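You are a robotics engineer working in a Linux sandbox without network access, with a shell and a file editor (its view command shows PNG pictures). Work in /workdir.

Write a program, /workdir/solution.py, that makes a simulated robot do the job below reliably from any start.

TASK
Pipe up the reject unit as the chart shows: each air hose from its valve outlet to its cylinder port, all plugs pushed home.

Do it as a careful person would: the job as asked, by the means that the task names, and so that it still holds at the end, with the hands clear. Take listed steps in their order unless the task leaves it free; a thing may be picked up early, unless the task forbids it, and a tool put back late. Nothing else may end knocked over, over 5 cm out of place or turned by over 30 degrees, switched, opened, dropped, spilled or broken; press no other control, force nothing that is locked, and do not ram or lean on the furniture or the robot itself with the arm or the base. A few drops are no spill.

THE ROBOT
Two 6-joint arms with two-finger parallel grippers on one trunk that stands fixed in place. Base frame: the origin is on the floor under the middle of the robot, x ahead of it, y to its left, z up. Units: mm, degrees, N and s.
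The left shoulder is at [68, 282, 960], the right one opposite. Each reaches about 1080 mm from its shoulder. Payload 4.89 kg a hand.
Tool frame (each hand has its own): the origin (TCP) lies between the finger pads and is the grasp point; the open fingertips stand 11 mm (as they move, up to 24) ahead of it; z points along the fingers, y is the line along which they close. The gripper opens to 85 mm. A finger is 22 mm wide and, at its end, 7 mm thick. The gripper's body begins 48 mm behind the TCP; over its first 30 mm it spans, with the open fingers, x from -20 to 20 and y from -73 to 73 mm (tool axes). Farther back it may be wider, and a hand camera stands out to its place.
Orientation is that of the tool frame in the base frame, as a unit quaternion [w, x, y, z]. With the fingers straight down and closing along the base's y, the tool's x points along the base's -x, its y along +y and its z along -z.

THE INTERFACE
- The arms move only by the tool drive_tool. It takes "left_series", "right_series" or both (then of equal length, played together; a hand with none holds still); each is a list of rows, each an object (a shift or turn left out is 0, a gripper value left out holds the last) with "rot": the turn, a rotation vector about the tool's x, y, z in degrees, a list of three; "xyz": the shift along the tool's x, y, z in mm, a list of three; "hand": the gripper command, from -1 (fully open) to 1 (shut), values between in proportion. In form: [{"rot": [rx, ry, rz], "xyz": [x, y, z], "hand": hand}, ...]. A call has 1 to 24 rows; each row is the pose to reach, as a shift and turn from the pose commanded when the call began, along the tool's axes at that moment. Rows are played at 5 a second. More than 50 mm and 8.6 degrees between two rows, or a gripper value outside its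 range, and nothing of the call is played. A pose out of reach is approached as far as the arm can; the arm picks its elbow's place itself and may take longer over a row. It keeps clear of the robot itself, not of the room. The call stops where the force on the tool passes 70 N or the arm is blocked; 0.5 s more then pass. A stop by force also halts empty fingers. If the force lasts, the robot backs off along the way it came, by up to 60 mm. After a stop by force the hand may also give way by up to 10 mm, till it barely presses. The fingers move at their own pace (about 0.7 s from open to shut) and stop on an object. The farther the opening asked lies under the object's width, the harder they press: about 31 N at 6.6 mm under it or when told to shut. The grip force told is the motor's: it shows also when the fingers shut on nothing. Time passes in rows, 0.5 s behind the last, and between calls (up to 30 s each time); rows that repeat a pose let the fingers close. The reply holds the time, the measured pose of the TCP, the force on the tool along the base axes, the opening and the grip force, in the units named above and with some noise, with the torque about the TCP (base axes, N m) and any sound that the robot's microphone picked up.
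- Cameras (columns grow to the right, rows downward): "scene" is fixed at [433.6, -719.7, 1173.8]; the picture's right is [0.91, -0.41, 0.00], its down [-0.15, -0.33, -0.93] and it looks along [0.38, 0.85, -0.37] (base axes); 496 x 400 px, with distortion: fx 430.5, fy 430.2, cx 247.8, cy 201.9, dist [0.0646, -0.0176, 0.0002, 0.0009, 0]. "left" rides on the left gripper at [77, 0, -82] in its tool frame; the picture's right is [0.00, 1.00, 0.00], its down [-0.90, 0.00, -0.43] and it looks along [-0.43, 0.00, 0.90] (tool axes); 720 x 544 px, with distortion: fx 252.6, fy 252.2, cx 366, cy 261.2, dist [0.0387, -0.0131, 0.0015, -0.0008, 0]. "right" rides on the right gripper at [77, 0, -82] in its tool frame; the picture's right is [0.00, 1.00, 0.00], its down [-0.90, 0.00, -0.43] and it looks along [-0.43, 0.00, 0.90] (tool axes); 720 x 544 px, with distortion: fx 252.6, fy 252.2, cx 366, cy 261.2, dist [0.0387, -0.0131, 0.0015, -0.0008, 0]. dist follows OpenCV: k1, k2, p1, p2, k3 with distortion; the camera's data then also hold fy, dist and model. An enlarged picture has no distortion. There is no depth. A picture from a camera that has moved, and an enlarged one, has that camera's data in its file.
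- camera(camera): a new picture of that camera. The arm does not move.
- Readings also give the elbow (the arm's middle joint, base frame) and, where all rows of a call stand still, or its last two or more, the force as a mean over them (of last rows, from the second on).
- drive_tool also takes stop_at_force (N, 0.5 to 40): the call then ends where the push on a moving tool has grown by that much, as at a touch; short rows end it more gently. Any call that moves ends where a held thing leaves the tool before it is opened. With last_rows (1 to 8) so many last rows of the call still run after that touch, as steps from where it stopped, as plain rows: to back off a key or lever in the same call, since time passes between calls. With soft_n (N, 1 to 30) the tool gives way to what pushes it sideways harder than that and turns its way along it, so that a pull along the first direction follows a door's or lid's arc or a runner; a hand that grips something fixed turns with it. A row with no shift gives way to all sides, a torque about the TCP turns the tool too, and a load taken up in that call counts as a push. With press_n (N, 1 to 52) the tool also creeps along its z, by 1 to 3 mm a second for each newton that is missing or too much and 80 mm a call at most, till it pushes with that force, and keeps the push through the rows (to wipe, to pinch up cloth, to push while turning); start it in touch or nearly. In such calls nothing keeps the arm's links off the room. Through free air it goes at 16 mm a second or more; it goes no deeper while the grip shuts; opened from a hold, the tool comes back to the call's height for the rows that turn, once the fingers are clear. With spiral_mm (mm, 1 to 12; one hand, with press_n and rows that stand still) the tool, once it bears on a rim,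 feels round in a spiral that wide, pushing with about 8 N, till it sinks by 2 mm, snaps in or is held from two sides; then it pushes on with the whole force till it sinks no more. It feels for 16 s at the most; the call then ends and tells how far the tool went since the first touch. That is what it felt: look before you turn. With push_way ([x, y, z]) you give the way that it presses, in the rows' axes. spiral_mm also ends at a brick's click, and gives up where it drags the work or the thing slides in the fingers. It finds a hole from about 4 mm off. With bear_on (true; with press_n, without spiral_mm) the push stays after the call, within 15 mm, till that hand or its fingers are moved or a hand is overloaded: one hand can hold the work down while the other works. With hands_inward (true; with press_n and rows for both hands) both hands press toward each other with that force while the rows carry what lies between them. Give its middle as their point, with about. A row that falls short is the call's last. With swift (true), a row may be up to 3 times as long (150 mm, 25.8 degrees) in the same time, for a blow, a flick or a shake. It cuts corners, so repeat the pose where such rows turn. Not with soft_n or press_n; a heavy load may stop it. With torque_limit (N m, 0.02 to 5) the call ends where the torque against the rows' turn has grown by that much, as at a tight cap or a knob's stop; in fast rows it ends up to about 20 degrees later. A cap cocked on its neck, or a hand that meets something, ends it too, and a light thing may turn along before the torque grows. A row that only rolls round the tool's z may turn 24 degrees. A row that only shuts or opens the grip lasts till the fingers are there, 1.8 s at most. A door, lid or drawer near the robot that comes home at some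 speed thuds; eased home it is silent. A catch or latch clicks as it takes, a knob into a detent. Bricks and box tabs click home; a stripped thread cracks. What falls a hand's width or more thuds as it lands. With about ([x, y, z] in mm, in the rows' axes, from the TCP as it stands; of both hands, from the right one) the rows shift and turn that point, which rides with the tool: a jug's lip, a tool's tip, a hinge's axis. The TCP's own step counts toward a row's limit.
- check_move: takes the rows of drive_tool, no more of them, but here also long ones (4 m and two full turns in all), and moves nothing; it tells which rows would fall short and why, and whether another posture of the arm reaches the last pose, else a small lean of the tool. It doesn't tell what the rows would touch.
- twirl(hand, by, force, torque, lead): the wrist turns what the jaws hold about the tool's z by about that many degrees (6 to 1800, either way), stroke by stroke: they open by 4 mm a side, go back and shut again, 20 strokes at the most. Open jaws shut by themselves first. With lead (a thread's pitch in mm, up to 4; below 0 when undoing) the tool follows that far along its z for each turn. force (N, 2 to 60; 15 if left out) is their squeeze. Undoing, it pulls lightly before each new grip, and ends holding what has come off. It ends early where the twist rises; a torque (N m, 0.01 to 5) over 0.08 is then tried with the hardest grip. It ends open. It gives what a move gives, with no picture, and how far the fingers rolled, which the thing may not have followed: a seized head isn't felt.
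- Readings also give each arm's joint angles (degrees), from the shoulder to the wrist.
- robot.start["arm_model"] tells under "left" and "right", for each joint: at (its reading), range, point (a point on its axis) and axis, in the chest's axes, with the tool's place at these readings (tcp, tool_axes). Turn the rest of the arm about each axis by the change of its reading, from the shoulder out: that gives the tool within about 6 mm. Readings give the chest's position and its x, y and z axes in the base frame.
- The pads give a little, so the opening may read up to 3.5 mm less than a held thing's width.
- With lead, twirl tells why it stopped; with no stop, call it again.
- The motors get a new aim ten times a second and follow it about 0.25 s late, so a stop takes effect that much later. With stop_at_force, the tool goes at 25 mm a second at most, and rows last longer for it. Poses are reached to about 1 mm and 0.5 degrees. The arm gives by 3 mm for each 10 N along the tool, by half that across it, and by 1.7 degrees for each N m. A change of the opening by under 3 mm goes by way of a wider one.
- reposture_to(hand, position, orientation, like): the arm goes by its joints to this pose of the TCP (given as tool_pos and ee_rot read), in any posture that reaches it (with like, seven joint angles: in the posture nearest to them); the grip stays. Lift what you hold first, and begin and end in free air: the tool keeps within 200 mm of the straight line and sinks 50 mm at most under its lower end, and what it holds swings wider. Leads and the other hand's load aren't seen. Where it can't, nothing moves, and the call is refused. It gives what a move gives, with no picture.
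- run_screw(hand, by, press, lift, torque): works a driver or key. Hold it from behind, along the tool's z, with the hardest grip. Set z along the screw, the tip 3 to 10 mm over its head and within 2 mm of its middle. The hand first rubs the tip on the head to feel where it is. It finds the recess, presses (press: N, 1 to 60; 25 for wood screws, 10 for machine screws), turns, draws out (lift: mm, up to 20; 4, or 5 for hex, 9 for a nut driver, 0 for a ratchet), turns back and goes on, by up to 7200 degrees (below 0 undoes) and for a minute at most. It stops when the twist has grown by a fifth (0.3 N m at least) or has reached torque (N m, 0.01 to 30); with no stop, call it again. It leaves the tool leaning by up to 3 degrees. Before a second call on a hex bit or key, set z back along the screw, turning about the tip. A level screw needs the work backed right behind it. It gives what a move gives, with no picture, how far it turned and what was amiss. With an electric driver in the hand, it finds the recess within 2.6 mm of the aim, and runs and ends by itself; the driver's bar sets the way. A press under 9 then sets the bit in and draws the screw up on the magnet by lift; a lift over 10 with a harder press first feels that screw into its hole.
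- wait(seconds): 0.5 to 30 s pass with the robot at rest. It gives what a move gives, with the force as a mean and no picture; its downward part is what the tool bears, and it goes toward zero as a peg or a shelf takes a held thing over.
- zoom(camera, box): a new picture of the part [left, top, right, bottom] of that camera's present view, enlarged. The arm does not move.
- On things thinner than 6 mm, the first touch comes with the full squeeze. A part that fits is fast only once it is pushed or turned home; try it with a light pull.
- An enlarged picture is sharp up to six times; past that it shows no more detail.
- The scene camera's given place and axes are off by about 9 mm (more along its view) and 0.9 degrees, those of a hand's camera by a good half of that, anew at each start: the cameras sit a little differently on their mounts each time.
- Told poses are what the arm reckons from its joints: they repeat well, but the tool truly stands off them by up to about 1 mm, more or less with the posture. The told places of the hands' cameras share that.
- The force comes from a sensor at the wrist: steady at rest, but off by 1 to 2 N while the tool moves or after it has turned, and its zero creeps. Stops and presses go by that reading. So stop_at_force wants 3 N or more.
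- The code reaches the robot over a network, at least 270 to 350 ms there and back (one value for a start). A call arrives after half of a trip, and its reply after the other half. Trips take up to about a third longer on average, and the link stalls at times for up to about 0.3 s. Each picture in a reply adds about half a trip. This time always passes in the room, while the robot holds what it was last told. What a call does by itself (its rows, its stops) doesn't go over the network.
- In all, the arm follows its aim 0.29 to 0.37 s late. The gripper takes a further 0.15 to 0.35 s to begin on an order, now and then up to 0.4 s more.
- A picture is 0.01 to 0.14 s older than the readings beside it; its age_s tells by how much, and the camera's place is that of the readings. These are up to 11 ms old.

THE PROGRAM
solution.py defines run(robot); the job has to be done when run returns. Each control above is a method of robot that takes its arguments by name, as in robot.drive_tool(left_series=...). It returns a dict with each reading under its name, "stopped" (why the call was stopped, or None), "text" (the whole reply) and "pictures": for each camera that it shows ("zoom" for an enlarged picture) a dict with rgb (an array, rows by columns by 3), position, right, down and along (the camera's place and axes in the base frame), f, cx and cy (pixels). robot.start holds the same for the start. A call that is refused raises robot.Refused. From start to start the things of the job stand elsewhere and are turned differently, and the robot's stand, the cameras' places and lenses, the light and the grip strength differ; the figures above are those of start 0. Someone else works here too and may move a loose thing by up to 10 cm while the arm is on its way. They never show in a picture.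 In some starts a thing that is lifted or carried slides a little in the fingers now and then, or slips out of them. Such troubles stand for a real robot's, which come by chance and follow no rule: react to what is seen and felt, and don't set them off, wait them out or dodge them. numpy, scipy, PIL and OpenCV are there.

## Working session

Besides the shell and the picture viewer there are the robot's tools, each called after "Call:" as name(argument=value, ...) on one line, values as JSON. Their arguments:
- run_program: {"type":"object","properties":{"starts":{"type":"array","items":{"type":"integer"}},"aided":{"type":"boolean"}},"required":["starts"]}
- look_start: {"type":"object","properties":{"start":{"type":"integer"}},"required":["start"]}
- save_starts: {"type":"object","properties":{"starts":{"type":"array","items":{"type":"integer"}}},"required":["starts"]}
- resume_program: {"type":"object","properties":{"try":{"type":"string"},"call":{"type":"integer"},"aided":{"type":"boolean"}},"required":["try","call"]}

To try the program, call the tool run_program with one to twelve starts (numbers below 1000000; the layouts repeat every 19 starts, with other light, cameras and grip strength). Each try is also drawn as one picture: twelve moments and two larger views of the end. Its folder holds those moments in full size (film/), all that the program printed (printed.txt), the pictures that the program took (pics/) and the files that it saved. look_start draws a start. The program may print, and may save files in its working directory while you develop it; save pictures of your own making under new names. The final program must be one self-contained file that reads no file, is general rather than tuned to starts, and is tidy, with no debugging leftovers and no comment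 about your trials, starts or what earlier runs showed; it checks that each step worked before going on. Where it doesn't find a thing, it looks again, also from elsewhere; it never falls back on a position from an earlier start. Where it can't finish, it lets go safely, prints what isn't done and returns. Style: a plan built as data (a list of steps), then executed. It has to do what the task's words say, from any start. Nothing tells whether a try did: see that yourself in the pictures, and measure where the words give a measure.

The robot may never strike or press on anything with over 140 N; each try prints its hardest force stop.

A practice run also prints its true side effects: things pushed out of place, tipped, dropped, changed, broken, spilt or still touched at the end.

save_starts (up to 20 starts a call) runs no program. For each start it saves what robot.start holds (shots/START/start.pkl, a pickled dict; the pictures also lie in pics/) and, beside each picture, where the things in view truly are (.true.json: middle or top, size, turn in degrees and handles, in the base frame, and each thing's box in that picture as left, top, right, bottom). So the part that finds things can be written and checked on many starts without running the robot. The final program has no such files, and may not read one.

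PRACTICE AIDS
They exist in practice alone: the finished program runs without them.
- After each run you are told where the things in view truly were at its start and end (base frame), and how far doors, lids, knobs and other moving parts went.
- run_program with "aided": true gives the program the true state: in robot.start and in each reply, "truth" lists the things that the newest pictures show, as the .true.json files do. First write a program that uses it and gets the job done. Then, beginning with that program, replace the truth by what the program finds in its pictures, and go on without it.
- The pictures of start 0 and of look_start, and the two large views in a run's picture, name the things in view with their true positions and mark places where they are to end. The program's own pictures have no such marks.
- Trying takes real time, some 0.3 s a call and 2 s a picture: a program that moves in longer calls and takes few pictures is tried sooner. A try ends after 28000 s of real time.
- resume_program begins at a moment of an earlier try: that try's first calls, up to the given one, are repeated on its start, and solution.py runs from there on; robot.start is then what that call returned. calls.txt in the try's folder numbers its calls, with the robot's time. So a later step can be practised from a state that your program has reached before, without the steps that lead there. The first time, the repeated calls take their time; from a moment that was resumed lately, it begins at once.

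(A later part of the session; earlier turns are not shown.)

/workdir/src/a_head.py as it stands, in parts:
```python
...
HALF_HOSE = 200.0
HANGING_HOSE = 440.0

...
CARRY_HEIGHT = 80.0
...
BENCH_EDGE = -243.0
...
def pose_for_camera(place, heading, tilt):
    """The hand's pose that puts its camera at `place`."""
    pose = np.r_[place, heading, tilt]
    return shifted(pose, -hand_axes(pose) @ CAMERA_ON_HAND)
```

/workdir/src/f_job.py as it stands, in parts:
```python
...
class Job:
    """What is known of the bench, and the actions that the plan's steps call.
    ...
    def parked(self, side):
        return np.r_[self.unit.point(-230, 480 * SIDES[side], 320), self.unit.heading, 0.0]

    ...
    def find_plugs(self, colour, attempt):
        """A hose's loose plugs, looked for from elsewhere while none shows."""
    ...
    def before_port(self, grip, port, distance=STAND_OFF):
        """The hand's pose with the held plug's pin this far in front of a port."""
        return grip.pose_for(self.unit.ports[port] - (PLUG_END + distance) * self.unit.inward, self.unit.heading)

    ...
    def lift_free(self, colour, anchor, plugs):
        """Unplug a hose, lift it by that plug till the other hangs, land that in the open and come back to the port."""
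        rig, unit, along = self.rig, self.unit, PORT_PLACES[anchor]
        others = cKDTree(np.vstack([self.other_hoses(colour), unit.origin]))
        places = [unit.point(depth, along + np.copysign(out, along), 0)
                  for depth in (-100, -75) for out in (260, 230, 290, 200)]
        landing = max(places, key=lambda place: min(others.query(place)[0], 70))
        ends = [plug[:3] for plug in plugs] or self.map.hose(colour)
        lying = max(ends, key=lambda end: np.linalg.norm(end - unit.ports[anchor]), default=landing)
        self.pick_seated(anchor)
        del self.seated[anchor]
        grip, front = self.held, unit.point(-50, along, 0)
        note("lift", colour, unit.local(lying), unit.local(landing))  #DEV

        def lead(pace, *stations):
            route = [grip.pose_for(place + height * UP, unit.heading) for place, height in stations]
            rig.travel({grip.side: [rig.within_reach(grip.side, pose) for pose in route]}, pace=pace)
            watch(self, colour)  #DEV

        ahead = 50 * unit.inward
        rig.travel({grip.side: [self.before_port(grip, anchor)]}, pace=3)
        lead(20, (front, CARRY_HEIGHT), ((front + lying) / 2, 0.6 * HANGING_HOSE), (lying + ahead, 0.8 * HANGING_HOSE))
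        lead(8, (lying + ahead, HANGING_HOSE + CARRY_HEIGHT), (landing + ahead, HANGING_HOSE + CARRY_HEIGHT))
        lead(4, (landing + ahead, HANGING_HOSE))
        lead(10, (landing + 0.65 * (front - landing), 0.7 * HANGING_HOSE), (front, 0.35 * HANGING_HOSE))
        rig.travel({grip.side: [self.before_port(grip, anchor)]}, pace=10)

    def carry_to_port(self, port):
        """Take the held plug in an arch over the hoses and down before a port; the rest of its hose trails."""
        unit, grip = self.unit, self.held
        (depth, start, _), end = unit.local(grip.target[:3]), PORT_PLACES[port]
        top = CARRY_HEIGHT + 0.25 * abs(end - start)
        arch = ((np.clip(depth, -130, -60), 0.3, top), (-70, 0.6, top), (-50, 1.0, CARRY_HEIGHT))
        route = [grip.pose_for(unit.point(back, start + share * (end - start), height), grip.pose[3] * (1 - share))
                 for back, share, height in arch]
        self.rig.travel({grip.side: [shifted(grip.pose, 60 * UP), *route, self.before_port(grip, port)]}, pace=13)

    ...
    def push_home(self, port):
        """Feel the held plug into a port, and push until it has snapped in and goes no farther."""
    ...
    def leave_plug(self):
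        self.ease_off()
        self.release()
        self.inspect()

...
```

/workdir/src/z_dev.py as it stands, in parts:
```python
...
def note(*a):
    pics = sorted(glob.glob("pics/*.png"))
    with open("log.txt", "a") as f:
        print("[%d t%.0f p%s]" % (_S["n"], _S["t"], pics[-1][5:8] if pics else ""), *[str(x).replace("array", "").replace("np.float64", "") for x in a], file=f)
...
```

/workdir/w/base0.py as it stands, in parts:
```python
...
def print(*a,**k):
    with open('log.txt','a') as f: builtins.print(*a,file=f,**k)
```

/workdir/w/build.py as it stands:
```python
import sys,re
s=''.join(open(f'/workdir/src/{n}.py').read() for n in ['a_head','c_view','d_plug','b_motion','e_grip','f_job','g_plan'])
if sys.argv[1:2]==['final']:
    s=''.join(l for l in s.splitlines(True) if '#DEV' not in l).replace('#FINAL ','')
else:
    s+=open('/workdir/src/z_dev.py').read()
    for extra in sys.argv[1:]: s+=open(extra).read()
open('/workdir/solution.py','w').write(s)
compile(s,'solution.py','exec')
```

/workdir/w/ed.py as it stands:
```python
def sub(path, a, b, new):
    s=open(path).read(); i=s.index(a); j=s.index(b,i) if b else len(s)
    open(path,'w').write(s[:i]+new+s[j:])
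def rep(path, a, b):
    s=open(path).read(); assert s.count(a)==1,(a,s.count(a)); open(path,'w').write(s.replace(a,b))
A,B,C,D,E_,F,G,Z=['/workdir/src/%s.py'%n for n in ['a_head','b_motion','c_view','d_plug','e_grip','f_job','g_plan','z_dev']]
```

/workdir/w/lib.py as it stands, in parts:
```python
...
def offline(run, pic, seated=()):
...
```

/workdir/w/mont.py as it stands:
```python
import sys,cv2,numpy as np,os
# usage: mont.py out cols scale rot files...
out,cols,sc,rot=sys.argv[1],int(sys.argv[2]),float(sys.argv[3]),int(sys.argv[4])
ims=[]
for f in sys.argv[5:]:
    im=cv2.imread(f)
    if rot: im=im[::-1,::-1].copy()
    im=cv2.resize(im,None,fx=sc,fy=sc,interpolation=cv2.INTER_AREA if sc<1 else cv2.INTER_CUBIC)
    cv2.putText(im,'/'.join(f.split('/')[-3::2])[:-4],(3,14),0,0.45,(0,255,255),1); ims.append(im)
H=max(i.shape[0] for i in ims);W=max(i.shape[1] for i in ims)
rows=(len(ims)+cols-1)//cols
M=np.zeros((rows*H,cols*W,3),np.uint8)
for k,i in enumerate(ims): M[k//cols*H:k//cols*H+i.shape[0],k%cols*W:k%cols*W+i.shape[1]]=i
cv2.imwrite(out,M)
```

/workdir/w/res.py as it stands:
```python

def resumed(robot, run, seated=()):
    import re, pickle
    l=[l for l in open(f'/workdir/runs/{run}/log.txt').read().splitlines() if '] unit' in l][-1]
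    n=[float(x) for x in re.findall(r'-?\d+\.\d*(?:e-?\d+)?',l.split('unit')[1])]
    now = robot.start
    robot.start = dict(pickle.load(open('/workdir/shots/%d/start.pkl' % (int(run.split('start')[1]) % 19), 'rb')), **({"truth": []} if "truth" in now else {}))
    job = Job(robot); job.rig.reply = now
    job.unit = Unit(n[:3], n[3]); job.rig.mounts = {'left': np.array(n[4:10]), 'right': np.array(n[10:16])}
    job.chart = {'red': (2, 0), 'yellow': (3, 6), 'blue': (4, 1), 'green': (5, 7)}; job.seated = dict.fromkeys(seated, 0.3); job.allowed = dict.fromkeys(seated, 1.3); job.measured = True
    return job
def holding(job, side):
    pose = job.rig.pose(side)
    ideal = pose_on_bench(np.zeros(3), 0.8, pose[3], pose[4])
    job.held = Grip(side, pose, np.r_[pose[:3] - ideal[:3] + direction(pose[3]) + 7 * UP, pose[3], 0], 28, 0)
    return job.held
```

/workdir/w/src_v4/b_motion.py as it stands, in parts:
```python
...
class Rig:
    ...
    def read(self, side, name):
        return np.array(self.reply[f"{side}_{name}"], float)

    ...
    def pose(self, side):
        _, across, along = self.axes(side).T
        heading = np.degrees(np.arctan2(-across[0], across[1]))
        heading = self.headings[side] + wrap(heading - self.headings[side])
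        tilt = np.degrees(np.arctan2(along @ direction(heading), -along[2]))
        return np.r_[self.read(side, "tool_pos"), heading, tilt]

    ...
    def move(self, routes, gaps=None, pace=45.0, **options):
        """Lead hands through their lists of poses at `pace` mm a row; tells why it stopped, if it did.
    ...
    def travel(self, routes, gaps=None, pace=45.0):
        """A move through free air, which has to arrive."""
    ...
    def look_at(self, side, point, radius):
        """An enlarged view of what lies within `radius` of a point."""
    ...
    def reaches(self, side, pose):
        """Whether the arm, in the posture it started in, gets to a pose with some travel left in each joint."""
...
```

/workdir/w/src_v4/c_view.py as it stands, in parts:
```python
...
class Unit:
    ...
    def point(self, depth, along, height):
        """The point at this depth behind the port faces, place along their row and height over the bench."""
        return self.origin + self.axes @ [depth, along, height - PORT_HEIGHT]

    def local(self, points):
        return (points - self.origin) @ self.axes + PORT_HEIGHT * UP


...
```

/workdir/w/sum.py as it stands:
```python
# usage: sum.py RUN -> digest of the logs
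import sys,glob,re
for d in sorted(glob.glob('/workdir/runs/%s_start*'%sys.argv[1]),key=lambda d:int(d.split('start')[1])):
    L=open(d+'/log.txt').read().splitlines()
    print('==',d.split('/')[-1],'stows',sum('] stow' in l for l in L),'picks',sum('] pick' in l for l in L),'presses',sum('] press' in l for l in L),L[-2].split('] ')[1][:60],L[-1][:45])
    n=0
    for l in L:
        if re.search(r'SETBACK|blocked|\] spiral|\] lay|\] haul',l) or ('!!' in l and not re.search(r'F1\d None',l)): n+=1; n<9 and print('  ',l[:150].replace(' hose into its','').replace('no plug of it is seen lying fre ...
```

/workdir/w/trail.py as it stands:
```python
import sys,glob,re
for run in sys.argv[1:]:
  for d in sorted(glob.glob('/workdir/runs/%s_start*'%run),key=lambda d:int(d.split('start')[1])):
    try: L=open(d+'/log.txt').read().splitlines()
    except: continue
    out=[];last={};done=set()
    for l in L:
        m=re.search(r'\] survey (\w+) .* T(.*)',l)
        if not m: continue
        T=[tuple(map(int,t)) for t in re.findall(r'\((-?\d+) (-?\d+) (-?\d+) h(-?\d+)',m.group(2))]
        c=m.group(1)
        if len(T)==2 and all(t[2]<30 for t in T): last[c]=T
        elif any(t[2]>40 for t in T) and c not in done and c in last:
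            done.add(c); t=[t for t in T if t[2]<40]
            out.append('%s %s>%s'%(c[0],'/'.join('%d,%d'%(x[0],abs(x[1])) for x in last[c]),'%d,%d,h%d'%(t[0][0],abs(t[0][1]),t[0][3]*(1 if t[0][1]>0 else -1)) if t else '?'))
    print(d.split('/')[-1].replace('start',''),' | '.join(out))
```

```bash
cd /workdir && cat runs/026*/log.txt | grep -v '!! F1. None' | cut -c1-200
```

```text
[3 t367 p194] survey yellow [([ 57., 350.,  66.])] T(56 352 7 h-117 t85) (-13 25 48 h0 t88)
[3 t367 p194] blocked
[7 t381 p194] touch False -0.0 raised 41.0 gap 13.9 40.8
[7 t381 p194] lift yellow [ 56.6 349.8   7. ] [-100.  285.    0.]
[8 t383 p194] !! F1 pop None
[11 t392 p203]   w [ 98. 349. 378.] T(37 351 20 h-114 t26) (109 349 358 h0 t88)
[12 t392 p204]   w [ 98. 349. 378.] T(36 351 20 h-114 t25) (109 349 358 h0 t88)
[13 t392 p205]   w [ 98. 349. 378.] T(36 351 20 h-114 t25) (109 349 358 h0 t88)
[16 t405 p208]   w [-60. 284. 540.] T(-104 288 145 h-145 t2) (-49 285 520 h-1 t88)
[17 t405 p209]   w [-60. 284. 540.] T(-104 288 145 h-145 t2) (-49 285 520 h-1 t88)
[18 t405 p210]   w [-60. 284. 540.] T(-104 288 145 h-145 t2) (-49 285 520 h-1 t88)
[21 t414 p213]   w [-60. 285. 459.] T(-102 288 64 h-145 t2) (-49 285 439 h0 t88)
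[22 t414 p214]   w [-60. 285. 459.] T(-102 288 64 h-145 t2) (-49 285 439 h0 t88)
[23 t414 p215]   w [-60. 285. 459.] T(-102 288 64 h-145 t2) (-49 285 439 h0 t88)
[26 t427 p218]   w [-60.  26. 174.] T(-124 162 6 h84 t90) (-49 26 154 h-1 t88)
[27 t427 p219]   w [-60.  26. 174.] T(-124 162 6 h84 t90) (-49 26 154 h-1 t88)
[28 t427 p220]   w [-60.  26. 174.] T(-124 162 6 h84 t90) (-49 26 154 h-1 t88)
[30 t432 p222] in hand (-1.8 -0.3 0.7 h0 p0/-2)
[31 t436 p222] felt [-10.2   0.1  -0.2]
[32 t440 p222] press [-15.4   4.6   1.3] [838.2  24.8 808.2] True 1
[38 t448 p230] shortfalls {1: (0.2), 3: (0.3), 4: (0.4)}
[41 t453 p234] survey yellow [([-120.,  160.,   79.])] T(-120 163 6 h76 t90) (-13 25 47 h0 t89)
[45 t468 p238] pick left tilt 25.0 gap 28.0 merit 34.9 fill 0.97 top (-1.0 -0.0 0.7 h3 p-0/0) both (-0.9 -0.0 -0.2 h2 p5/0)
[49 t476 p238] touch True -1.0 raised 0.0 gap 13.9 40.7
[52 t488 p246] in hand (-1.6 -0.3 -0.3 h-1 p0/0)
[53 t491 p246] felt [-7.4  0.6 -0.3]
[54 t495 p246] press [-14.5   2.8   1.3] [ 837.3 -160.1  809.1] True 2
[60 t504 p254] shortfalls {1: (0.2), 3: (0.6), 4: (0.6), 6: (0.6)}
[60 t504 p254] real 229 cpu 14
```

```bash
cd /workdir && cat > w/t9.py <<'E'
exec(open('/workdir/w/ed.py').read())
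rep(A,'HANGING_HOSE = 440.0','HANGING_HOSE = 400.0')
sub(F,'''        ahead = 50 * unit.inward''','''    def carry_to_port''','''        ahead = 55 * unit.inward
        rig.travel({grip.side: [self.before_port(grip, anchor)]}, pace=3)
        lead(20, (front, CARRY_HEIGHT), ((front + lying) / 2, 0.6 * HANGING_HOSE), (lying + ahead, 0.8 * HANGING_HOSE))
        lead(8, (lying + ahead, HANGING_HOSE + CARRY_HEIGHT), (landing + ahead, HANGING_HOSE + CARRY_HEIGHT),
             (landing + ahead, HANGING_HOSE))
        lead(8, (landing + 0.35 * (front - landing) + ahead / 2, 0.85 * HANGING_HOSE),
             (landing + 0.8 * (front - landing), 0.6 * HANGING_HOSE), (front, 0.35 * HANGING_HOSE))
        rig.travel({grip.side: [self.before_port(grip, anchor)]}, pace=8)

''')
E
python3 w/t9.py && cat > w/x_lift.py <<'E'

_fs = Job.fetch_second
def _forced(self, colour, port, anchor, attempt):
    if not attempt:
        self.lift_free(colour, anchor, self.find_plugs(colour, attempt))
        self.push_home(anchor)
        self.leave_plug()
    _fs(self, colour, port, anchor, attempt)
Job.fetch_second = _forced
def snap(*a): pass
E
python3 w/build.py w/x_lift.py
```

```text
(no output)
```

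Call:
run_program(starts=[20,25,27,22,15,16], aided=true)

```text
start 20: the program ran to its end; ended at 1090 s after 396 calls; force stops 0; side effects: none; picture: runs/027_start20/film.png
truly, at the start (base frame, mm): red air hose middle [814.0, 198.0, 743.0]; red hose plug middle [798.0, 83.0, 747.0], turned -177.0 degrees; red hose plug middle [842.0, 85.0, 747.0], turned -177.0 degrees; yellow air hose middle [737.0, 247.0, 743.0]; yellow hose plug middle [677.0, 147.0, 747.0], turned 160.0 degrees; yellow hose plug middle [718.0, 132.0, 747.0], turned 160.0 degrees; blue air hose middle [845.0, -148.0, 765.0]; blue hose plug middle [794.0, -53.0, 747.0], turned 21.0 degrees; blue hose plug middle [835.0, -37.0, 747.0], turned 21.0 degrees; green air hose middle [747.0, -317.0, 743.0]; green hose plug middle [696.0, -212.0, 747.0], turned 15.0 degrees; green hose plug middle [739.0, -201.0, 747.0], turned 15.0 degrees
truly, at the end (base frame, mm): red air hose middle [745.0, 156.0, 763.0]; red hose plug middle [850.0, 75.0, 788.0], turned -90.0 degrees; red hose plug middle [850.0, 240.0, 788.0], turned -90.0 degrees; yellow air hose middle [763.0, -67.0, 767.0]; yellow hose plug middle [850.0, 25.0, 788.0], turned -90.0 degrees; yellow hose plug middle [850.0, -160.0, 788.0], turned -90.0 degrees; blue air hose middle [772.0, 62.0, 764.0]; blue hose plug middle [850.0, -25.0, 788.0], turned -90.0 degrees; blue hose plug middle [849.0, 160.0, 787.0], turned -83.0 degrees; green air hose middle [747.0, -155.0, 767.0]; green hose plug middle [850.0, -75.0, 788.0], turned -90.0 degrees; green hose plug middle [850.0, -240.0, 787.0], turned -88.0 degrees
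Done: all hoses are connected and all plugs are home.

start 25: the program ran to its end; ended at 1110 s after 415 calls; force stops 0; side effects: none; picture: runs/027_start25/film.png
truly, at the start (base frame, mm): red air hose middle [827.0, 194.0, 743.0]; red hose plug middle [790.0, 83.0, 747.0], turned 173.0 degrees; red hose plug middle [834.0, 78.0, 747.0], turned 173.0 degrees; yellow air hose middle [733.0, 312.0, 743.0]; yellow hose plug middle [680.0, 208.0, 747.0], turned 164.0 degrees; yellow hose plug middle [722.0, 196.0, 747.0], turned 164.0 degrees; blue air hose middle [843.0, -184.0, 743.0]; blue hose plug middle [805.0, -74.0, 747.0], turned 8.0 degrees; blue hose plug middle [848.0, -67.0, 747.0], turned 8.0 degrees; green air hose middle [734.0, -286.0, 743.0]; green hose plug middle [707.0, -173.0, 747.0], turned 2.0 degrees; green hose plug middle [752.0, -172.0, 747.0], turned 2.0 degrees
truly, at the end (base frame, mm): red air hose middle [748.0, 157.0, 768.0]; red hose plug middle [850.0, 75.0, 788.0], turned -87.0 degrees; red hose plug middle [850.0, 240.0, 788.0], turned -89.0 degrees; yellow air hose middle [752.0, -63.0, 771.0]; yellow hose plug middle [850.0, 25.0, 788.0], turned -90.0 degrees; yellow hose plug middle [850.0, -160.0, 788.0], turned -89.0 degrees; blue air hose middle [764.0, 66.0, 767.0]; blue hose plug middle [849.0, -25.0, 789.0], turned -90.0 degrees; blue hose plug middle [849.0, 160.0, 788.0], turned -90.0 degrees; green air hose middle [745.0, -155.0, 777.0]; green hose plug middle [849.0, -75.0, 789.0], turned -91.0 degrees; green hose plug middle [850.0, -240.0, 788.0], turned -91.0 degrees
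Done: all hoses are connected and all plugs are home.

start 27: the program ran to its end; ended at 2839 s after 958 calls; force stops 0; side effects: none; picture: runs/027_start27/film.png
truly, at the start (base frame, mm): red air hose middle [838.0, 294.0, 743.0]; red hose plug middle [797.0, 185.0, 747.0], turned 170.0 degrees; red hose plug middle [840.0, 177.0, 747.0], turned 170.0 degrees; yellow air hose middle [689.0, 308.0, 743.0]; yellow hose plug middle [682.0, 192.0, 747.0], turned -173.0 degrees; yellow hose plug middle [725.0, 197.0, 747.0], turned -173.0 degrees; blue air hose middle [801.0, -275.0, 743.0]; blue hose plug middle [764.0, -165.0, 747.0], turned 7.0 degrees; blue hose plug middle [808.0, -159.0, 747.0], turned 7.0 degrees; green air hose middle [724.0, -276.0, 743.0]; green hose plug middle [659.0, -180.0, 747.0], turned 23.0 degrees; green hose plug middle [700.0, -163.0, 747.0], turned 23.0 degrees
truly, at the end (base frame, mm): red air hose middle [744.0, 105.0, 765.0]; red hose plug middle [850.0, 25.0, 787.0], turned -89.0 degrees; red hose plug middle [849.0, 190.0, 787.0], turned -91.0 degrees; yellow air hose middle [721.0, 55.0, 751.0]; yellow hose plug middle [849.0, -25.0, 787.0], turned -90.0 degrees; yellow hose plug middle [760.0, 213.0, 747.0], turned -32.0 degrees; blue air hose middle [768.0, 21.0, 768.0]; blue hose plug middle [850.0, 110.0, 788.0], turned 92.0 degrees; blue hose plug middle [849.0, -74.0, 788.0], turned -92.0 degrees; green air hose middle [749.0, -209.0, 759.0]; green hose plug middle [849.0, -125.0, 787.0], turned -89.0 degrees; green hose plug middle [850.0, -290.0, 788.0], turned -90.0 degrees
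lay the hoses out beside the unit: the left hand did not get to its place
plug the yellow hose into its cylinder port: its loose plug could not be gripped
plug the yellow hose into its cylinder port: its loose plug could not be gripped
plug the yellow hose into its cylinder port: its loose plug could not be gripped
plug the yellow hose into its cylinder port: its loose plug could not be gripped
plug the yellow hose into its cylinder port: its loose plug could not be gripped
plug the yellow hose into its cylinder port: its loose plug could not be gripped
plug the yellow hose into its cylinder port: its loose plug could not be gripped
plug the yellow hose into its cylinder port: the left hand did not get to its place
Not done: plug the yellow hose into its cylinder port

start 22: the program ran to its end; ended at 1002 s after 373 calls; force stops 0; side effects: none; picture: runs/027_start22/film.png
truly, at the start (base frame, mm): red air hose middle [795.0, 238.0, 743.0]; red hose plug middle [745.0, 145.0, 747.0], turned 145.0 degrees; red hose plug middle [780.0, 120.0, 747.0], turned 145.0 degrees; yellow air hose middle [694.0, 176.0, 743.0]; yellow hose plug middle [640.0, 73.0, 747.0], turned 163.0 degrees; yellow hose plug middle [682.0, 60.0, 747.0], turned 163.0 degrees; blue air hose middle [702.0, -214.0, 743.0]; blue hose plug middle [719.0, -99.0, 747.0], turned -19.0 degrees; blue hose plug middle [760.0, -113.0, 747.0], turned -19.0 degrees; green air hose middle [722.0, -339.0, 743.0]; green hose plug middle [648.0, -249.0, 747.0], turned 28.0 degrees; green hose plug middle [687.0, -228.0, 747.0], turned 29.0 degrees
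truly, at the end (base frame, mm): red air hose middle [698.0, 141.0, 763.0]; red hose plug middle [800.0, 75.0, 788.0], turned -90.0 degrees; red hose plug middle [800.0, 240.0, 787.0], turned -90.0 degrees; yellow air hose middle [713.0, -69.0, 764.0]; yellow hose plug middle [800.0, 25.0, 788.0], turned -89.0 degrees; yellow hose plug middle [800.0, -160.0, 788.0], turned -91.0 degrees; blue air hose middle [716.0, 67.0, 763.0]; blue hose plug middle [800.0, -25.0, 788.0], turned -90.0 degrees; blue hose plug middle [800.0, 160.0, 788.0], turned -90.0 degrees; green air hose middle [696.0, -157.0, 763.0]; green hose plug middle [800.0, -75.0, 788.0], turned -90.0 degrees; green hose plug middle [800.0, -240.0, 788.0], turned -90.0 degrees
Done: all hoses are connected and all plugs are home.

start 15: the program ran to its end; ended at 2687 s after 936 calls; force stops 0; side effects: none; picture: runs/027_start15/film.png
truly, at the start (base frame, mm): red air hose middle [775.0, 94.0, 743.0]; red hose plug middle [727.0, -11.0, 747.0], turned 166.0 degrees; red hose plug middle [769.0, -22.0, 747.0], turned 166.0 degrees; yellow air hose middle [666.0, 83.0, 743.0]; yellow hose plug middle [643.0, -31.0, 747.0], turned 180.0 degrees; yellow hose plug middle [687.0, -31.0, 747.0], turned 180.0 degrees; blue air hose middle [720.0, -284.0, 746.0]; blue hose plug middle [698.0, -166.0, 747.0], turned -16.0 degrees; blue hose plug middle [740.0, -178.0, 747.0], turned -16.0 degrees; green air hose middle [747.0, -363.0, 743.0]; green hose plug middle [685.0, -264.0, 747.0], turned 21.0 degrees; green hose plug middle [727.0, -248.0, 747.0], turned 21.0 degrees
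truly, at the end (base frame, mm): red air hose middle [695.0, 52.0, 763.0]; red hose plug middle [800.0, -25.0, 788.0], turned -90.0 degrees; red hose plug middle [800.0, 140.0, 788.0], turned -89.0 degrees; yellow air hose middle [671.0, 15.0, 755.0]; yellow hose plug middle [800.0, -75.0, 788.0], turned -90.0 degrees; yellow hose plug middle [714.0, 170.0, 747.0], turned -39.0 degrees; blue air hose middle [715.0, -32.0, 764.0]; blue hose plug middle [800.0, -125.0, 788.0], turned -91.0 degrees; blue hose plug middle [800.0, 60.0, 788.0], turned -89.0 degrees; green air hose middle [696.0, -257.0, 762.0]; green hose plug middle [800.0, -175.0, 788.0], turned -89.0 degrees; green hose plug middle [800.0, -340.0, 788.0], turned -90.0 degrees
lay the hoses out beside the unit: the left hand did not get to its place
plug the yellow hose into its cylinder port: its loose plug could not be gripped
plug the yellow hose into its cylinder port: its loose plug could not be gripped
plug the yellow hose into its cylinder port: its loose plug could not be gripped
plug the yellow hose into its cylinder port: its loose plug could not be gripped
plug the yellow hose into its cylinder port: its loose plug could not be gripped
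plug the yellow hose into its cylinder port: its loose plug could not be gripped
plug the yellow hose into its cylinder port: its loose plug could not be gripped
plug the yellow hose into its cylinder port: its loose plug could not be gripped
Not done: plug the yellow hose into its cylinder port

start 16: the program ran to its end; ended at 3070 s after 1075 calls; force stops 0; side effects: none; picture: runs/027_start16/film.png
truly, at the start (base frame, mm): red air hose middle [764.0, 129.0, 743.0]; red hose plug middle [688.0, 37.0, 747.0], turned 166.0 degrees; red hose plug middle [730.0, 27.0, 747.0], turned 166.0 degrees; yellow air hose middle [688.0, 263.0, 743.0]; yellow hose plug middle [712.0, 149.0, 747.0], turned -157.0 degrees; yellow hose plug middle [752.0, 166.0, 747.0], turned -157.0 degrees; blue air hose middle [777.0, -232.0, 743.0]; blue hose plug middle [782.0, -112.0, 747.0], turned -29.0 degrees; blue hose plug middle [820.0, -134.0, 747.0], turned -29.0 degrees; green air hose middle [724.0, -338.0, 743.0]; green hose plug middle [706.0, -224.0, 747.0], turned -2.0 degrees; green hose plug middle [750.0, -225.0, 747.0], turned -2.0 degrees
truly, at the end (base frame, mm): red air hose middle [746.0, 117.0, 765.0]; red hose plug middle [850.0, 25.0, 788.0], turned -90.0 degrees; red hose plug middle [850.0, 190.0, 788.0], turned -90.0 degrees; yellow air hose middle [725.0, 69.0, 754.0]; yellow hose plug middle [850.0, -25.0, 788.0], turned -90.0 degrees; yellow hose plug middle [764.0, 232.0, 747.0], turned -28.0 degrees; blue air hose middle [765.0, 16.0, 768.0]; blue hose plug middle [849.0, 110.0, 788.0], turned 93.0 degrees; blue hose plug middle [849.0, -74.0, 788.0], turned -92.0 degrees; green air hose middle [746.0, -211.0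, 765.0]; green hose plug middle [850.0, -125.0, 788.0], turned -90.0 degrees; green hose plug middle [850.0, -290.0, 788.0], turned -90.0 degrees
plug the yellow hose into its cylinder port: its loose plug could not be gripped
plug the yellow hose into its cylinder port: its loose plug could not be gripped
plug the yellow hose into its cylinder port: its loose plug could not be gripped
plug the yellow hose into its cylinder port: its loose plug could not be gripped
plug the yellow hose into its cylinder port: its loose plug could not be gripped
plug the yellow hose into its cylinder port: its loose plug could not be gripped
plug the yellow hose into its cylinder port: its loose plug could not be gripped
plug the yellow hose into its cylinder port: its loose plug could not be gripped
plug the red hose into its cylinder port: the left hand did not get to its place
plug the red hose into its cylinder port: the left hand did not get to its place
plug the red hose into its cylinder port: the left hand did not get to its place
Not done: plug the yellow hose into its cylinder port
```

```bash
cd /workdir; python3 w/sum.py 027; python3 w/trail.py 027; for d in runs/027*; do echo $d; grep -A12 '] lift' $d/log.txt | grep survey | sed 's/.*survey//; s/(-1[34] [-0-9]* 4[78] [^)]*)//; s/\[.*\]//' | tr '\n' ' '; echo; grep '] edge' $d/log.txt | sed 's/.*edge//; s/ [0-9]* h/ h/g; s/ t90//g' | tr '\n' ' '; echo; done
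```

```text
== 027_start15 stows 4 picks 7 presses 38 END ['plug the yellow hose into its cylinder port'] [936 t2687 p995] real 4263 cpu 147
   [37 t83 p048] SETBACK lay the hoses out beside the unit the left hand did not get to its place
   [140 t372 p171] !! F3 pop None
   [208 t558 p247] !! F1 pop None
   [229 t623 p275] blocked
   [234 t639 p275] !! F2 pop None
   [252 t694 p300] blocked
   [257 t710 p300] !! F2 pop None
   [275 t764 p325] blocked
== 027_start16 stows 4 picks 10 presses 51 END ['plug the yellow hose into its cylinder port'] [1075 t3070 p998] real 5073 cpu 179
   [136 t356 p165] !! F2 pop None
   [170 t465 p196] spiral [-2.8  0.9 -2.2] stopped in row 16 (right hand): it sank and bears again, or is held from two sides; the commanded pose is now 
   [207 t553 p244] !! F1 pop None
   [226 t610 p270] blocked
   [231 t625 p270] !! F2 pop None
   [249 t679 p295] blocked
   [254 t695 p295] !! F1 pop None
   [272 t749 p320] blocked
== 027_start20 stows 5 picks 8 presses 12 END [] [396 t1090 p450] real 1636 cpu 67
   [158 t430 p191] !! F4 pop None
   [225 t617 p264] !! F3 pop None
   [293 t807 p337] !! F2 pop None
   [359 t981 p407] !! F1 pop None
== 027_start22 stows 4 picks 8 presses 12 END [] [373 t1002 p425] real 1595 cpu 65
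   [136 t362 p165] !! F10 pop None
   [203 t548 p240] !! F2 pop None
   [271 t728 p313] !! F1 pop None
   [336 t897 p382] !! F1 pop None
== 027_start25 stows 6 picks 8 presses 12 END [] [415 t1110 p470] real 1683 cpu 69
   [137 t361 p167] !! F2 pop None
   [224 t595 p263] !! F1 pop None
   [266 t713 p314] blocked
   [312 t833 p357] !! F1 pop None
   [378 t1004 p427] !! F1 pop None
== 027_start27 stows 4 picks 7 presses 51 END ['plug the yellow hose into its cylinder port'] [958 t2839 p989] real 4583 cpu 154
   [80 t212 p105] SETBACK lay the hoses out beside the unit the left hand did not get to its place
   [139 t372 p169] !! F4 pop None
   [206 t558 p243] !! F3 pop None
   [225 t615 p270] blocked
   [230 t631 p270] !! F2 pop None
   [249 t690 p296] blocked
   [254 t706 p296] !! F3 pop None
   [272 t762 p321] blocked
027_15 b 48,545/-67,546>-113,378,h99 | y 60,500/-25,556>-82,386,h72 | r 49,428/-80,561>-100,358,h76 | g -39,537/-133,557>-125,358,h76
027_16 b 80,529/-55,552>-21,304,h-142 | y 40,542/-17,556>-89,327,h70 | r -58,516/-98,549>-129,387,h100 | g -69,521/-154,558>-138,412,h90
027_20 b 37,487/21,568>-69,322,h89 | y 63,516/-23,536>-86,343,h74 | r -74,542/-124,550>-140,388,h84 | g -52,506/-142,522>-135,398,h92
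027_22 b 70,508/-31,552>-78,335,h73 | y 77,511/-6,559>-93,375,h81 | r 34,401/-44,556>-135,280,h57 | g -54,531/-150,565>-130,382,h85
027_25 b 68,525/50,561>-82,294,h66 | y 52,509/17,551>-78,396,h-116 | r -45,500/-96,494>-121,332,h-98 | g -75,515/-149,529>-138,383,h90
027_27 b 88,520/-17,558>-19,298,h-135 | y -69,541/-145,561>-142,304,h87 | r 43,541/-34,557>-122,384,h85 | g -67,545/-133,522>-153,389,h89
runs/027_start15
 blue  T (-109 -285 7 h-80 t90)  yellow  T(60 500 7 h112 t90) (-25 556 7 h82 t90)  yellow  T (-98 256 7 h54 t90)  yellow  T (-100 280 7 h62 t90)  yellow  T (-101 282 7 h62 t90)  yellow  T (-100 279 7 h64 t90)  yellow  T (-99 258 7 h54 t90)  yellow  T (-99 257 7 h55 t90)  yellow  T (-101 258 7 h54 t90)  yellow  T (-100 257 7 h55 t90)  yellow  T (-101 255 7 h54 t90)  yellow  T (-100 259 7 h55 t90)  yellow  T (-101 253 7 h54 t90)  yellow  T (-87 247 7 h48 t90)  yellow  T (-98 258 7 h55 t90)  yellow  T (-98 279 7 h63 t90)  yellow  T (-99 281 7 h61 t90)  yellow  T (-98 282 7 h62 t90)  yellow  T (-99 281 7 h63 t90)  yellow  T (-102 281 7 h63 t90)  yellow  T (-98 288 7 h65 t90)  yellow  T (-104 283 7 h64 t90)  yellow  T (-97 284 7 h62 t90)  yellow  T (-98 281 7 h61 t90)  yellow  T (-99 281 7 h61 t90)  yellow  T (-89 250 7 h52 t90)  red  T(49 428 7 h25 t90) (-80 561 7 h74 t90)  red  T (-100 358 7 h76 t90)  red  T (-83 342 7 h70 t90)  green  T(-39 -537 7 h-86 t90) (-133 -557 7 h-93 t90)  green  T (-109 -312 7 h-60 t90) 
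 [-124.] T(59 417 h8) (-81 561 h75)  [-75.] T(48 -544 h-99) (-67 -546 h-110)  [-60.] T(61 495 h125) (-27 554 h75) 
runs/027_start16
 blue  T(-123 -252 9 h123 t98) (-14 -25 49 h0 t87)  yellow  T (-103 270 7 h60 t90)  yellow  T (-100 272 7 h59 t90)  yellow  T (-101 275 7 h60 t90)  yellow  T (-101 266 7 h58 t90)  yellow  T (-100 270 7 h58 t90)  yellow  T (-101 275 7 h61 t90)  yellow  T (-101 270 7 h59 t90)  yellow  T (-104 273 7 h61 t90)  yellow  T (-101 268 7 h58 t90)  yellow  T (-100 272 7 h59 t90)  yellow  T (-103 271 7 h61 t90)  yellow  T (-103 270 7 h60 t90)  yellow  T (-99 272 7 h59 t90)  yellow  T (-102 274 7 h61 t90)  yellow  T (-102 273 7 h60 t90)  yellow  T (-104 274 7 h61 t90)  yellow  T (-105 273 7 h61 t90)  yellow  T (-119 271 7 h63 t90)  yellow  T (-100 274 7 h59 t90)  yellow  T (-102 274 7 h59 t90)  yellow  T (-104 270 7 h59 t90)  yellow  T (-99 274 7 h59 t90)  yellow  T (-103 271 7 h59 t90)  yellow  T (-99 276 7 h59 t90)  red  T(-58 516 7 h94 t90) (-98 549 7 h86 t90)  red  T (-129 387 7 h100 t90)  red  T (-102 337 9 h102 t80)  red  T (-103 345 10 h98 t77)  red  T (-102 344 10 h99 t78)  green  T (-83 -350 7 h-60 t90) 
 [-59.] T(39 540 h90) (-18 554 h67)  [-173.] T(-66 -492 h-139) (-153 -554 h-80)  [-165.] T(-52 505 h115) (-97 550 h91)  [-62.] T(80 -528 h-93) (-55 -552 h-107 t86) 
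runs/027_start20
 blue  T (-104 -285 7 h-88 t90)  yellow  T(63 516 7 h76 t90) (-23 536 7 h63 t90)  yellow  T (-99 283 7 h71 t90)  red  T(-74 542 7 h81 t90) (-124 550 7 h63 t90)  red  T (-108 315 7 h54 t90)  green  T(-52 -506 7 h-67 t90) (-142 -522 7 h-60 t90)  green  T (-111 -331 7 h-86 t90) 
 [-204.] T(-61 -498 h-105) (-138 -518 h-53)  [-88.] T(51 505 h100) (-20 533 h54)  [-171.] T(-74 541 h91) (-125 548 h62)  [-121.] T(10 -292 h-40 t91) (98 -387 h-7 t91)  [-73.] T(39 -485 h-103) (21 -568 h-89) 
runs/027_start22
 yellow  T (-85 270 7 h38 t90)  red  T(34 401 7 h-15 t90) (-44 556 7 h45 t90)  red  T(-12 75 48 h0 t90) (-105 288 7 h43 t90)  green  T(-54 -531 7 h-62 t90) (-150 -565 7 h-89 t90)  green  T (-106 -313 7 h-64 t90) 
 [-171.] T(-58 -520 h-85) (-151 -565 h-90)  [-125.] T(34 402 h-16) (-45 556 h45)  [-77.] T(65 -502 h-101) (-31 -546 h-62)  [-60.] T(76 510 h78 t87) (-3 559 h65 t84) 
runs/027_start25
 blue  T (-110 -257 6 h-62 t90)  yellow  T(114 500 7 h63 t86) (-16 565 6 h79 t90)  yellow  T (-76 330 6 h60 t90)  red  T(-42 534 6 h72 t90) (-58 551 6 h67 t90)  red  T (-115 303 6 h74 t90)  green  T(-75 -515 6 h-81 t90) (-149 -529 6 h-65 t90)  green  T (-107 -316 6 h-74 t90) 
 [-58.] T(103 478 h94) (-25 563 h74)  [-204.] T(-85 -508 h-111) (-146 -525 h-54)  [-125.] T(-42 521 h76) (-58 551 h68)  [-39.] T(66 -524 h-80) (49 -561 h-74)  [-63.] T(50 507 h113) (15 550 h60)  [-167.] T(-56 493 h-86) (-101 496 h-96) 
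runs/027_start27
 blue  T(-115 -247 9 h127 t90) (-14 -25 49 h0 t93)  yellow  T(-69 541 9 h83 t90) (-145 561 9 h83 t90)  yellow  T(-15 25 49 h0 t94) (-109 265 9 h63 t90)  yellow  T(-14 25 49 h0 t94) (-108 262 9 h61 t90)  yellow  T(-14 25 49 h0 t94) (-107 264 9 h62 t90)  yellow  T(-14 25 49 h-1 t94) (-110 265 9 h62 t90)  yellow  T(-14 25 49 h0 t94) (-116 261 9 h63 t90)  yellow  T(-14 25 49 h0 t94) (-109 263 9 h62 t90)  yellow  T(-14 25 49 h0 t94) (-108 267 9 h64 t90)  yellow  T(-14 25 49 h0 t93) (-116 256 9 h62 t90)  yellow  T(-14 25 49 h0 t93) (-110 264 9 h62 t90)  yellow  T(-14 25 49 h0 t93) (-111 261 9 h62 t90)  yellow  T(-14 25 49 h0 t94) (-110 264 9 h62 t90)  yellow  T(-14 25 49 h-1 t94) (-109 264 9 h61 t90)  yellow  T(-14 25 49 h0 t93) (-111 266 9 h63 t90)  yellow  T(-14 25 49 h-1 t94) (-112 267 9 h63 t90)  yellow  T(-14 25 49 h0 t93) (-112 266 9 h63 t90)  yellow  T(-14 24 50 h3 t90) (-105 265 9 h63 t90)  yellow  T(-13 25 50 h0 t92) (-108 267 9 h62 t90)  yellow  T(-14 25 49 h0 t93) (-114 261 9 h62 t90)  yellow  T(-14 25 49 h0 t94) (-109 267 9 h64 t90)  yellow  T(-14 25 49 h0 t94) (-111 262 9 h61 t90)  yellow  T(-14 25 49 h0 t94) (-106 269 9 h61 t90)  yellow  T(-14 25 49 h0 t94) (-110 265 9 h62 t90)  yellow  T(-14 25 49 h0 t93) (-105 265 9 h61 t90)  yellow  T(-14 25 49 h0 t94) (-107 263 9 h61 t90)  red  T(-13 75 49 h1 t92) (-102 345 9 h76 t90)  green  T(-67 -545 9 h-91 t90) (-133 -522 9 h-72 t90)  green  T(-14 -75 49 h1 t93) (-102 -319 9 h-72 t90) 
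 [-171.] T(-70 540 h80) (-144 560 h82)  [-62.] T(43 539 h92) (-34 556 h77)  [-53.] T(88 -519 h-73) (-17 -557 h-73) 
```

```bash
cd /workdir && grep -v '!! F1. None' runs/027_start16/log.txt | grep -B5 'did not get' | cut -c1-170 | head -24; grep -v '!! F1. None' runs/027_start27/log.txt | grep -B3 'did not get' | cut -c1-170;  grep -B7 -A4 'spiral' runs/027_start16/log.txt | cut -c1-170 | head -14; cat > w/t9.py <<'E'
exec(open('/workdir/w/lib.py').read())
job=offline('027_start15',25); rig=job.rig
for h,t in ((75,35),(45,35),(45,20),(30,10)):
  print(h,t,[[int(rig.reaches('left',pose_for_camera([x,y,1070],-h,t))) for y in (60,0,-60,-130,-200)] for x in (570,620)])
for z in (1060,1220):
 for h in (0,45,80):
  print(z,h,{y:max([x for x in range(600,1100,10) if rig.reaches('left',np.r_[x,y,z,h,25.])],default=0) for y in (-300,-200,-100,0,200,400,500,620)})
E
python3 w/t9.py
```

```text
[857 t2478 p920] press [-14.6   1.6   4.4] [834.4 190.3 809.5] True 31
[858 t2482 p920] press [-15.8   1.4   4.6] [835.1 190.5 809.6] True 31
[860 t2492 p920] spiral [-1.9  0.4  2.1] stopped in row 16 (left hand): it sank and bears again, or is held from two sides; the commanded pose is now the measured one
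[861 t2496 p920] press [-19.7   2.4   3.4] [836.8 190.6 811. ] True 31
[862 t2500 p920] press [-22.    2.    4.3] [836.9 190.7 811. ] True 31
[863 t2502 p920] SETBACK plug the red hose into its cylinder port the left hand did not get to its place
--
[913 t2635 p977] press [-16.3   2.9   4. ] [834.3 190.1 810.4] True 32
[914 t2639 p977] press [-16.7   2.8   3.5] [834.8 190.1 810.4] True 32
[916 t2657 p977] spiral [-2.   2.5  3.5] None
[917 t2662 p977] press [-19.1  -1.3   2.7] [837.  192.7 812.5] True 32
[918 t2666 p977] press [-21.1  -2.5   1.5] [837.1 192.8 812.6] True 32
[919 t2668 p977] SETBACK plug the red hose into its cylinder port the left hand did not get to its place
--
[972 t2804 p998] press [-18.5   2.2   4.6] [833.9 190.  810.3] True 33
[973 t2808 p998] press [-17.4   2.2   4.6] [834.1 190.  810.2] True 33
[975 t2818 p998] spiral [-2.7  1.1  2.4] stopped in row 16 (left hand): it sank and bears again, or is held from two sides; the commanded pose is now the measured one
[976 t2822 p998] press [-20.4   2.4   4. ] [835.6 191.3 811.5] True 33
[977 t2826 p998] press [-22.9   2.    4. ] [835.7 191.4 811.5] True 33
[978 t2829 p998] SETBACK plug the red hose into its cylinder port the left hand did not get to its place
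[66 t164 p088] hose green right [-107.  -301.4] [13.3  0. ] 28.0 30
[71 t174 p088] touch True 1.0 raised 0.0 gap 3.1 41.7
[71 t174 p088] stow green -152 -192 [-115. -520.] -165 200
[80 t212 p105] SETBACK lay the hoses out beside the unit the left hand did not get to its place
--
[806 t2435 p859] spiral [-2.1  5.2  5.4] stopped in row 16 (left hand): the held thing left the tool; the commanded pose is now the measured one
[807 t2440 p859] press [-19.5   3.3   3.2] [843.6 -20.3 811.9] True 28
[808 t2444 p859] press [-21.8   3.6   3.9] [843.6 -20.3 812. ] True 28
[809 t2446 p859] SETBACK plug the yellow hose into its cylinder port the left hand did not get to its place
[151 t409 p188] shortfalls {4: (0.5)}
[154 t412 p192] survey blue [([-124., -251.,  -63.])] T(-123 -252 9 h123 t98) (-14 -25 49 h0 t87)
[158 t424 p196] pick right tilt 25.0 gap 28.0 merit 36.1 fill 0.98 top (-1.5 -0.2 -1.8 h173 p-0/8) both (-1.1 -0.1 0.6 h173 p5/8)
[162 t432 p196] touch True 0.2 raised 0.0 gap 13.7 41.2
[166 t450 p196] felt [-12.    0.5  -0.2]
[167 t454 p196] press [-15.   -2.9   0.7] [826.7 111.  808.4] True 2
[168 t458 p196] press [-17.6  -4.    0.8] [827.  111.3 808.2] True 2
[170 t465 p196] spiral [-2.8  0.9 -2.2] stopped in row 16 (right hand): it sank and bears again, or is held from two sides; the commanded pose is now the measured one
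[171 t469 p196] press [-18.6  -5.5   2.2] [835.7 111.5 806.4] True 3
[177 t478 p217] shortfalls {1: (0.7), 4: (0.5)}
[180 t481 p220] survey yellow [([-17., 555.,  70.]), ([ 39., 541.,  86.])] T(40 542 7 h87 t90) (-17 556 7 h70 t90)
[184 t493 p225] pick left tilt 25.0 gap 28.0 merit 36.1 fill 0.98 top (-0.4 0.1 0.2 h-0 p-0/0) both (-0.4 0.1 -0.8 h-0 p7/0)
--
[842 t2438 p913] shortfalls {1: (0.6), 2: (0.4), 3: (0.7), 4: (0.7)}
75 35 [[1, 1, 1, 1, 1], [1, 1, 1, 1, 1]]
45 35 [[1, 1, 1, 1, 1], [1, 1, 1, 1, 1]]
45 20 [[1, 1, 1, 1, 1], [1, 1, 1, 1, 1]]
30 10 [[1, 1, 1, 1, 1], [1, 1, 1, 1, 0]]
1060 0 {-300: 620, -200: 750, -100: 840, 0: 910, 200: 990, 400: 1010, 500: 1010, 620: 990}
1060 45 {-300: 0, -200: 620, -100: 740, 0: 830, 200: 930, 400: 980, 500: 980, 620: 980}
1060 80 {-300: 0, -200: 0, -100: 640, 0: 740, 200: 860, 400: 920, 500: 930, 620: 920}
1220 0 {-300: 0, -200: 620, -100: 740, 0: 810, 200: 900, 400: 940, 500: 930, 620: 910}
1220 45 {-300: 0, -200: 0, -100: 610, 0: 720, 200: 840, 400: 900, 500: 910, 620: 890}
1220 80 {-300: 0, -200: 0, -100: 0, 0: 600, 200: 760, 400: 830, 500: 840, 620: 840}
```

```bash
cd /workdir && sed -n 33,39p runs/027_start15/calls.txt; cat > w/x1.py <<'E'

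def _run(robot):
    job = resumed(robot, '027_start15'); rig, unit = job.rig, job.unit
    rig.headings['right'] = -165
    note(rig.pose('left'), rig.pose('right'))
    along = unit.local(rig.pose('right')[:3])[1]
    for d, off, h, t in ((-243, 330, 75, 35), (-300, 270, 30, 10)):
        post = pose_for_camera(unit.point(d, along + off, 330), -h, t)
        rig.move({'left': [post]})
        note(post, rig.pose('left'), rig.read('left', 'joint angles'), rig.reply['text'][:420])
    v = rig.look_at('left', unit.point(BENCH_EDGE + 40, along - 30, 0), 170)
    rig.move({'left': [job.parked('left')]}); note(job.parked('left'), rig.pose('left'))
E
python3 w/build.py w/res.py w/x1.py
```

```text
33 69.8 s drive_tool
34 72.7 s drive_tool
35 77.3 s drive_tool
36 77.6 s zoom
37 82.6 s drive_tool
38 84.7 s drive_tool
39 88.1 s drive_tool
```

Call:
resume_program(try="027_start15", call=35)

```text
start 15: the program ran to its end; ended at 87 s after 4 calls; force stops 0; side effects: green hose is still touched; picture: runs/028_start15/film.png
truly, at the start (base frame, mm): red air hose middle [775.0, 94.0, 743.0]; red hose plug middle [727.0, -11.0, 747.0], turned 166.0 degrees; red hose plug middle [769.0, -22.0, 747.0], turned 166.0 degrees; yellow air hose middle [666.0, 83.0, 743.0]; yellow hose plug middle [643.0, -31.0, 747.0], turned 180.0 degrees; yellow hose plug middle [687.0, -31.0, 747.0], turned 180.0 degrees; blue air hose middle [720.0, -284.0, 746.0]; blue hose plug middle [698.0, -166.0, 747.0], turned -16.0 degrees; blue hose plug middle [740.0, -178.0, 747.0], turned -16.0 degrees; green air hose middle [747.0, -363.0, 743.0]; green hose plug middle [685.0, -264.0, 747.0], turned 21.0 degrees; green hose plug middle [727.0, -248.0, 747.0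], turned 21.0 degrees
truly, at the end (base frame, mm): red air hose middle [775.0, 94.0, 743.0]; red hose plug middle [727.0, -11.0, 747.0], turned 166.0 degrees; red hose plug middle [769.0, -22.0, 747.0], turned 166.0 degrees; yellow air hose middle [666.0, 83.0, 743.0]; yellow hose plug middle [643.0, -31.0, 747.0], turned 180.0 degrees; yellow hose plug middle [687.0, -31.0, 747.0], turned 180.0 degrees; blue air hose middle [720.0, -288.0, 743.0]; blue hose plug middle [701.0, -167.0, 747.0], turned -16.0 degrees; blue hose plug middle [741.0, -184.0, 747.0], turned -15.0 degrees; green air hose middle [695.0, -531.0, 743.0]; green hose plug middle [770.0, -620.0, 747.0], turned -166.0 degrees; green hose plug middle [683.0, -659.0, 747.0], turned -166.0 degrees
```

```bash
cd /workdir && cat runs/028*/log.txt | cut -c1-400 | grep -v '^left_\|^right_'; ls runs/028*/pics
```

```text
[0 t0 p] [ 599.2 -240.5 1047.5  -74.8   34.7] [ 672.1 -463.5  766.8 -165.1    0.1]
[1 t78 p] [ 598.9 -240.  1046.9  -75.    35. ] [ 599.4 -240.4 1046.3  -74.7   35.5] [ 35.6  36.    0.   70.  134.9  68.3 -33.5] time_s: 78.5
[2 t82 p] [ 591.5 -238.8 1002.5  -30.    10. ] [ 591.7 -238.1 1002.9  -30.2    9.9] [ 42.7  46.3   0.   47.9 103.8  92.5  12.2] time_s: 81.5
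right
[4 t87 p051] [ 582.4  378.5 1059.9    0.1    0. ] [ 583.9  378.6 1057.1   -0.1   -0.1]
[4 t87 p051] real 26 cpu 1
051_zoom.json
051_zoom.png
```

View /workdir/runs/028_start15/pics/051_zoom.png

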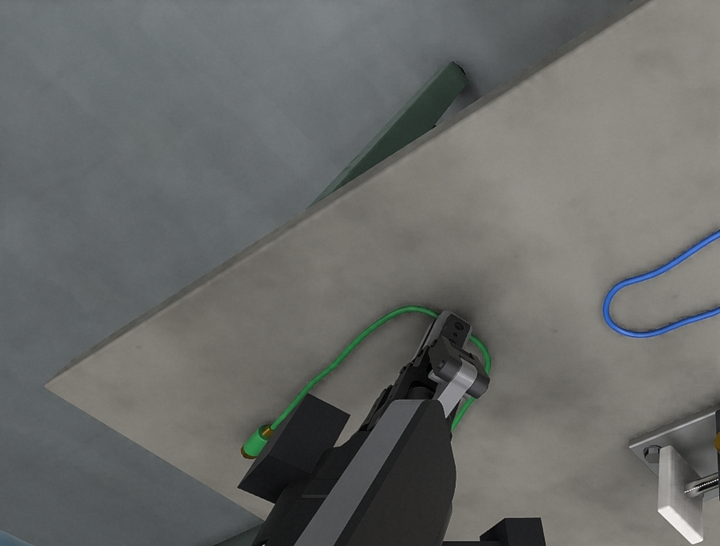

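```bash
cd /workdir && python3 w/mont.py w/a.png 4 0.45 0 $(for s in 20 25; do grep 'in hand' runs/023_start$s/log.txt | head -4 | sed "s/.* p\([0-9]*\)\].*/runs\/023_start$s\/pics\/\1_zoom.png/"; done)
```

```text
(no output)
```

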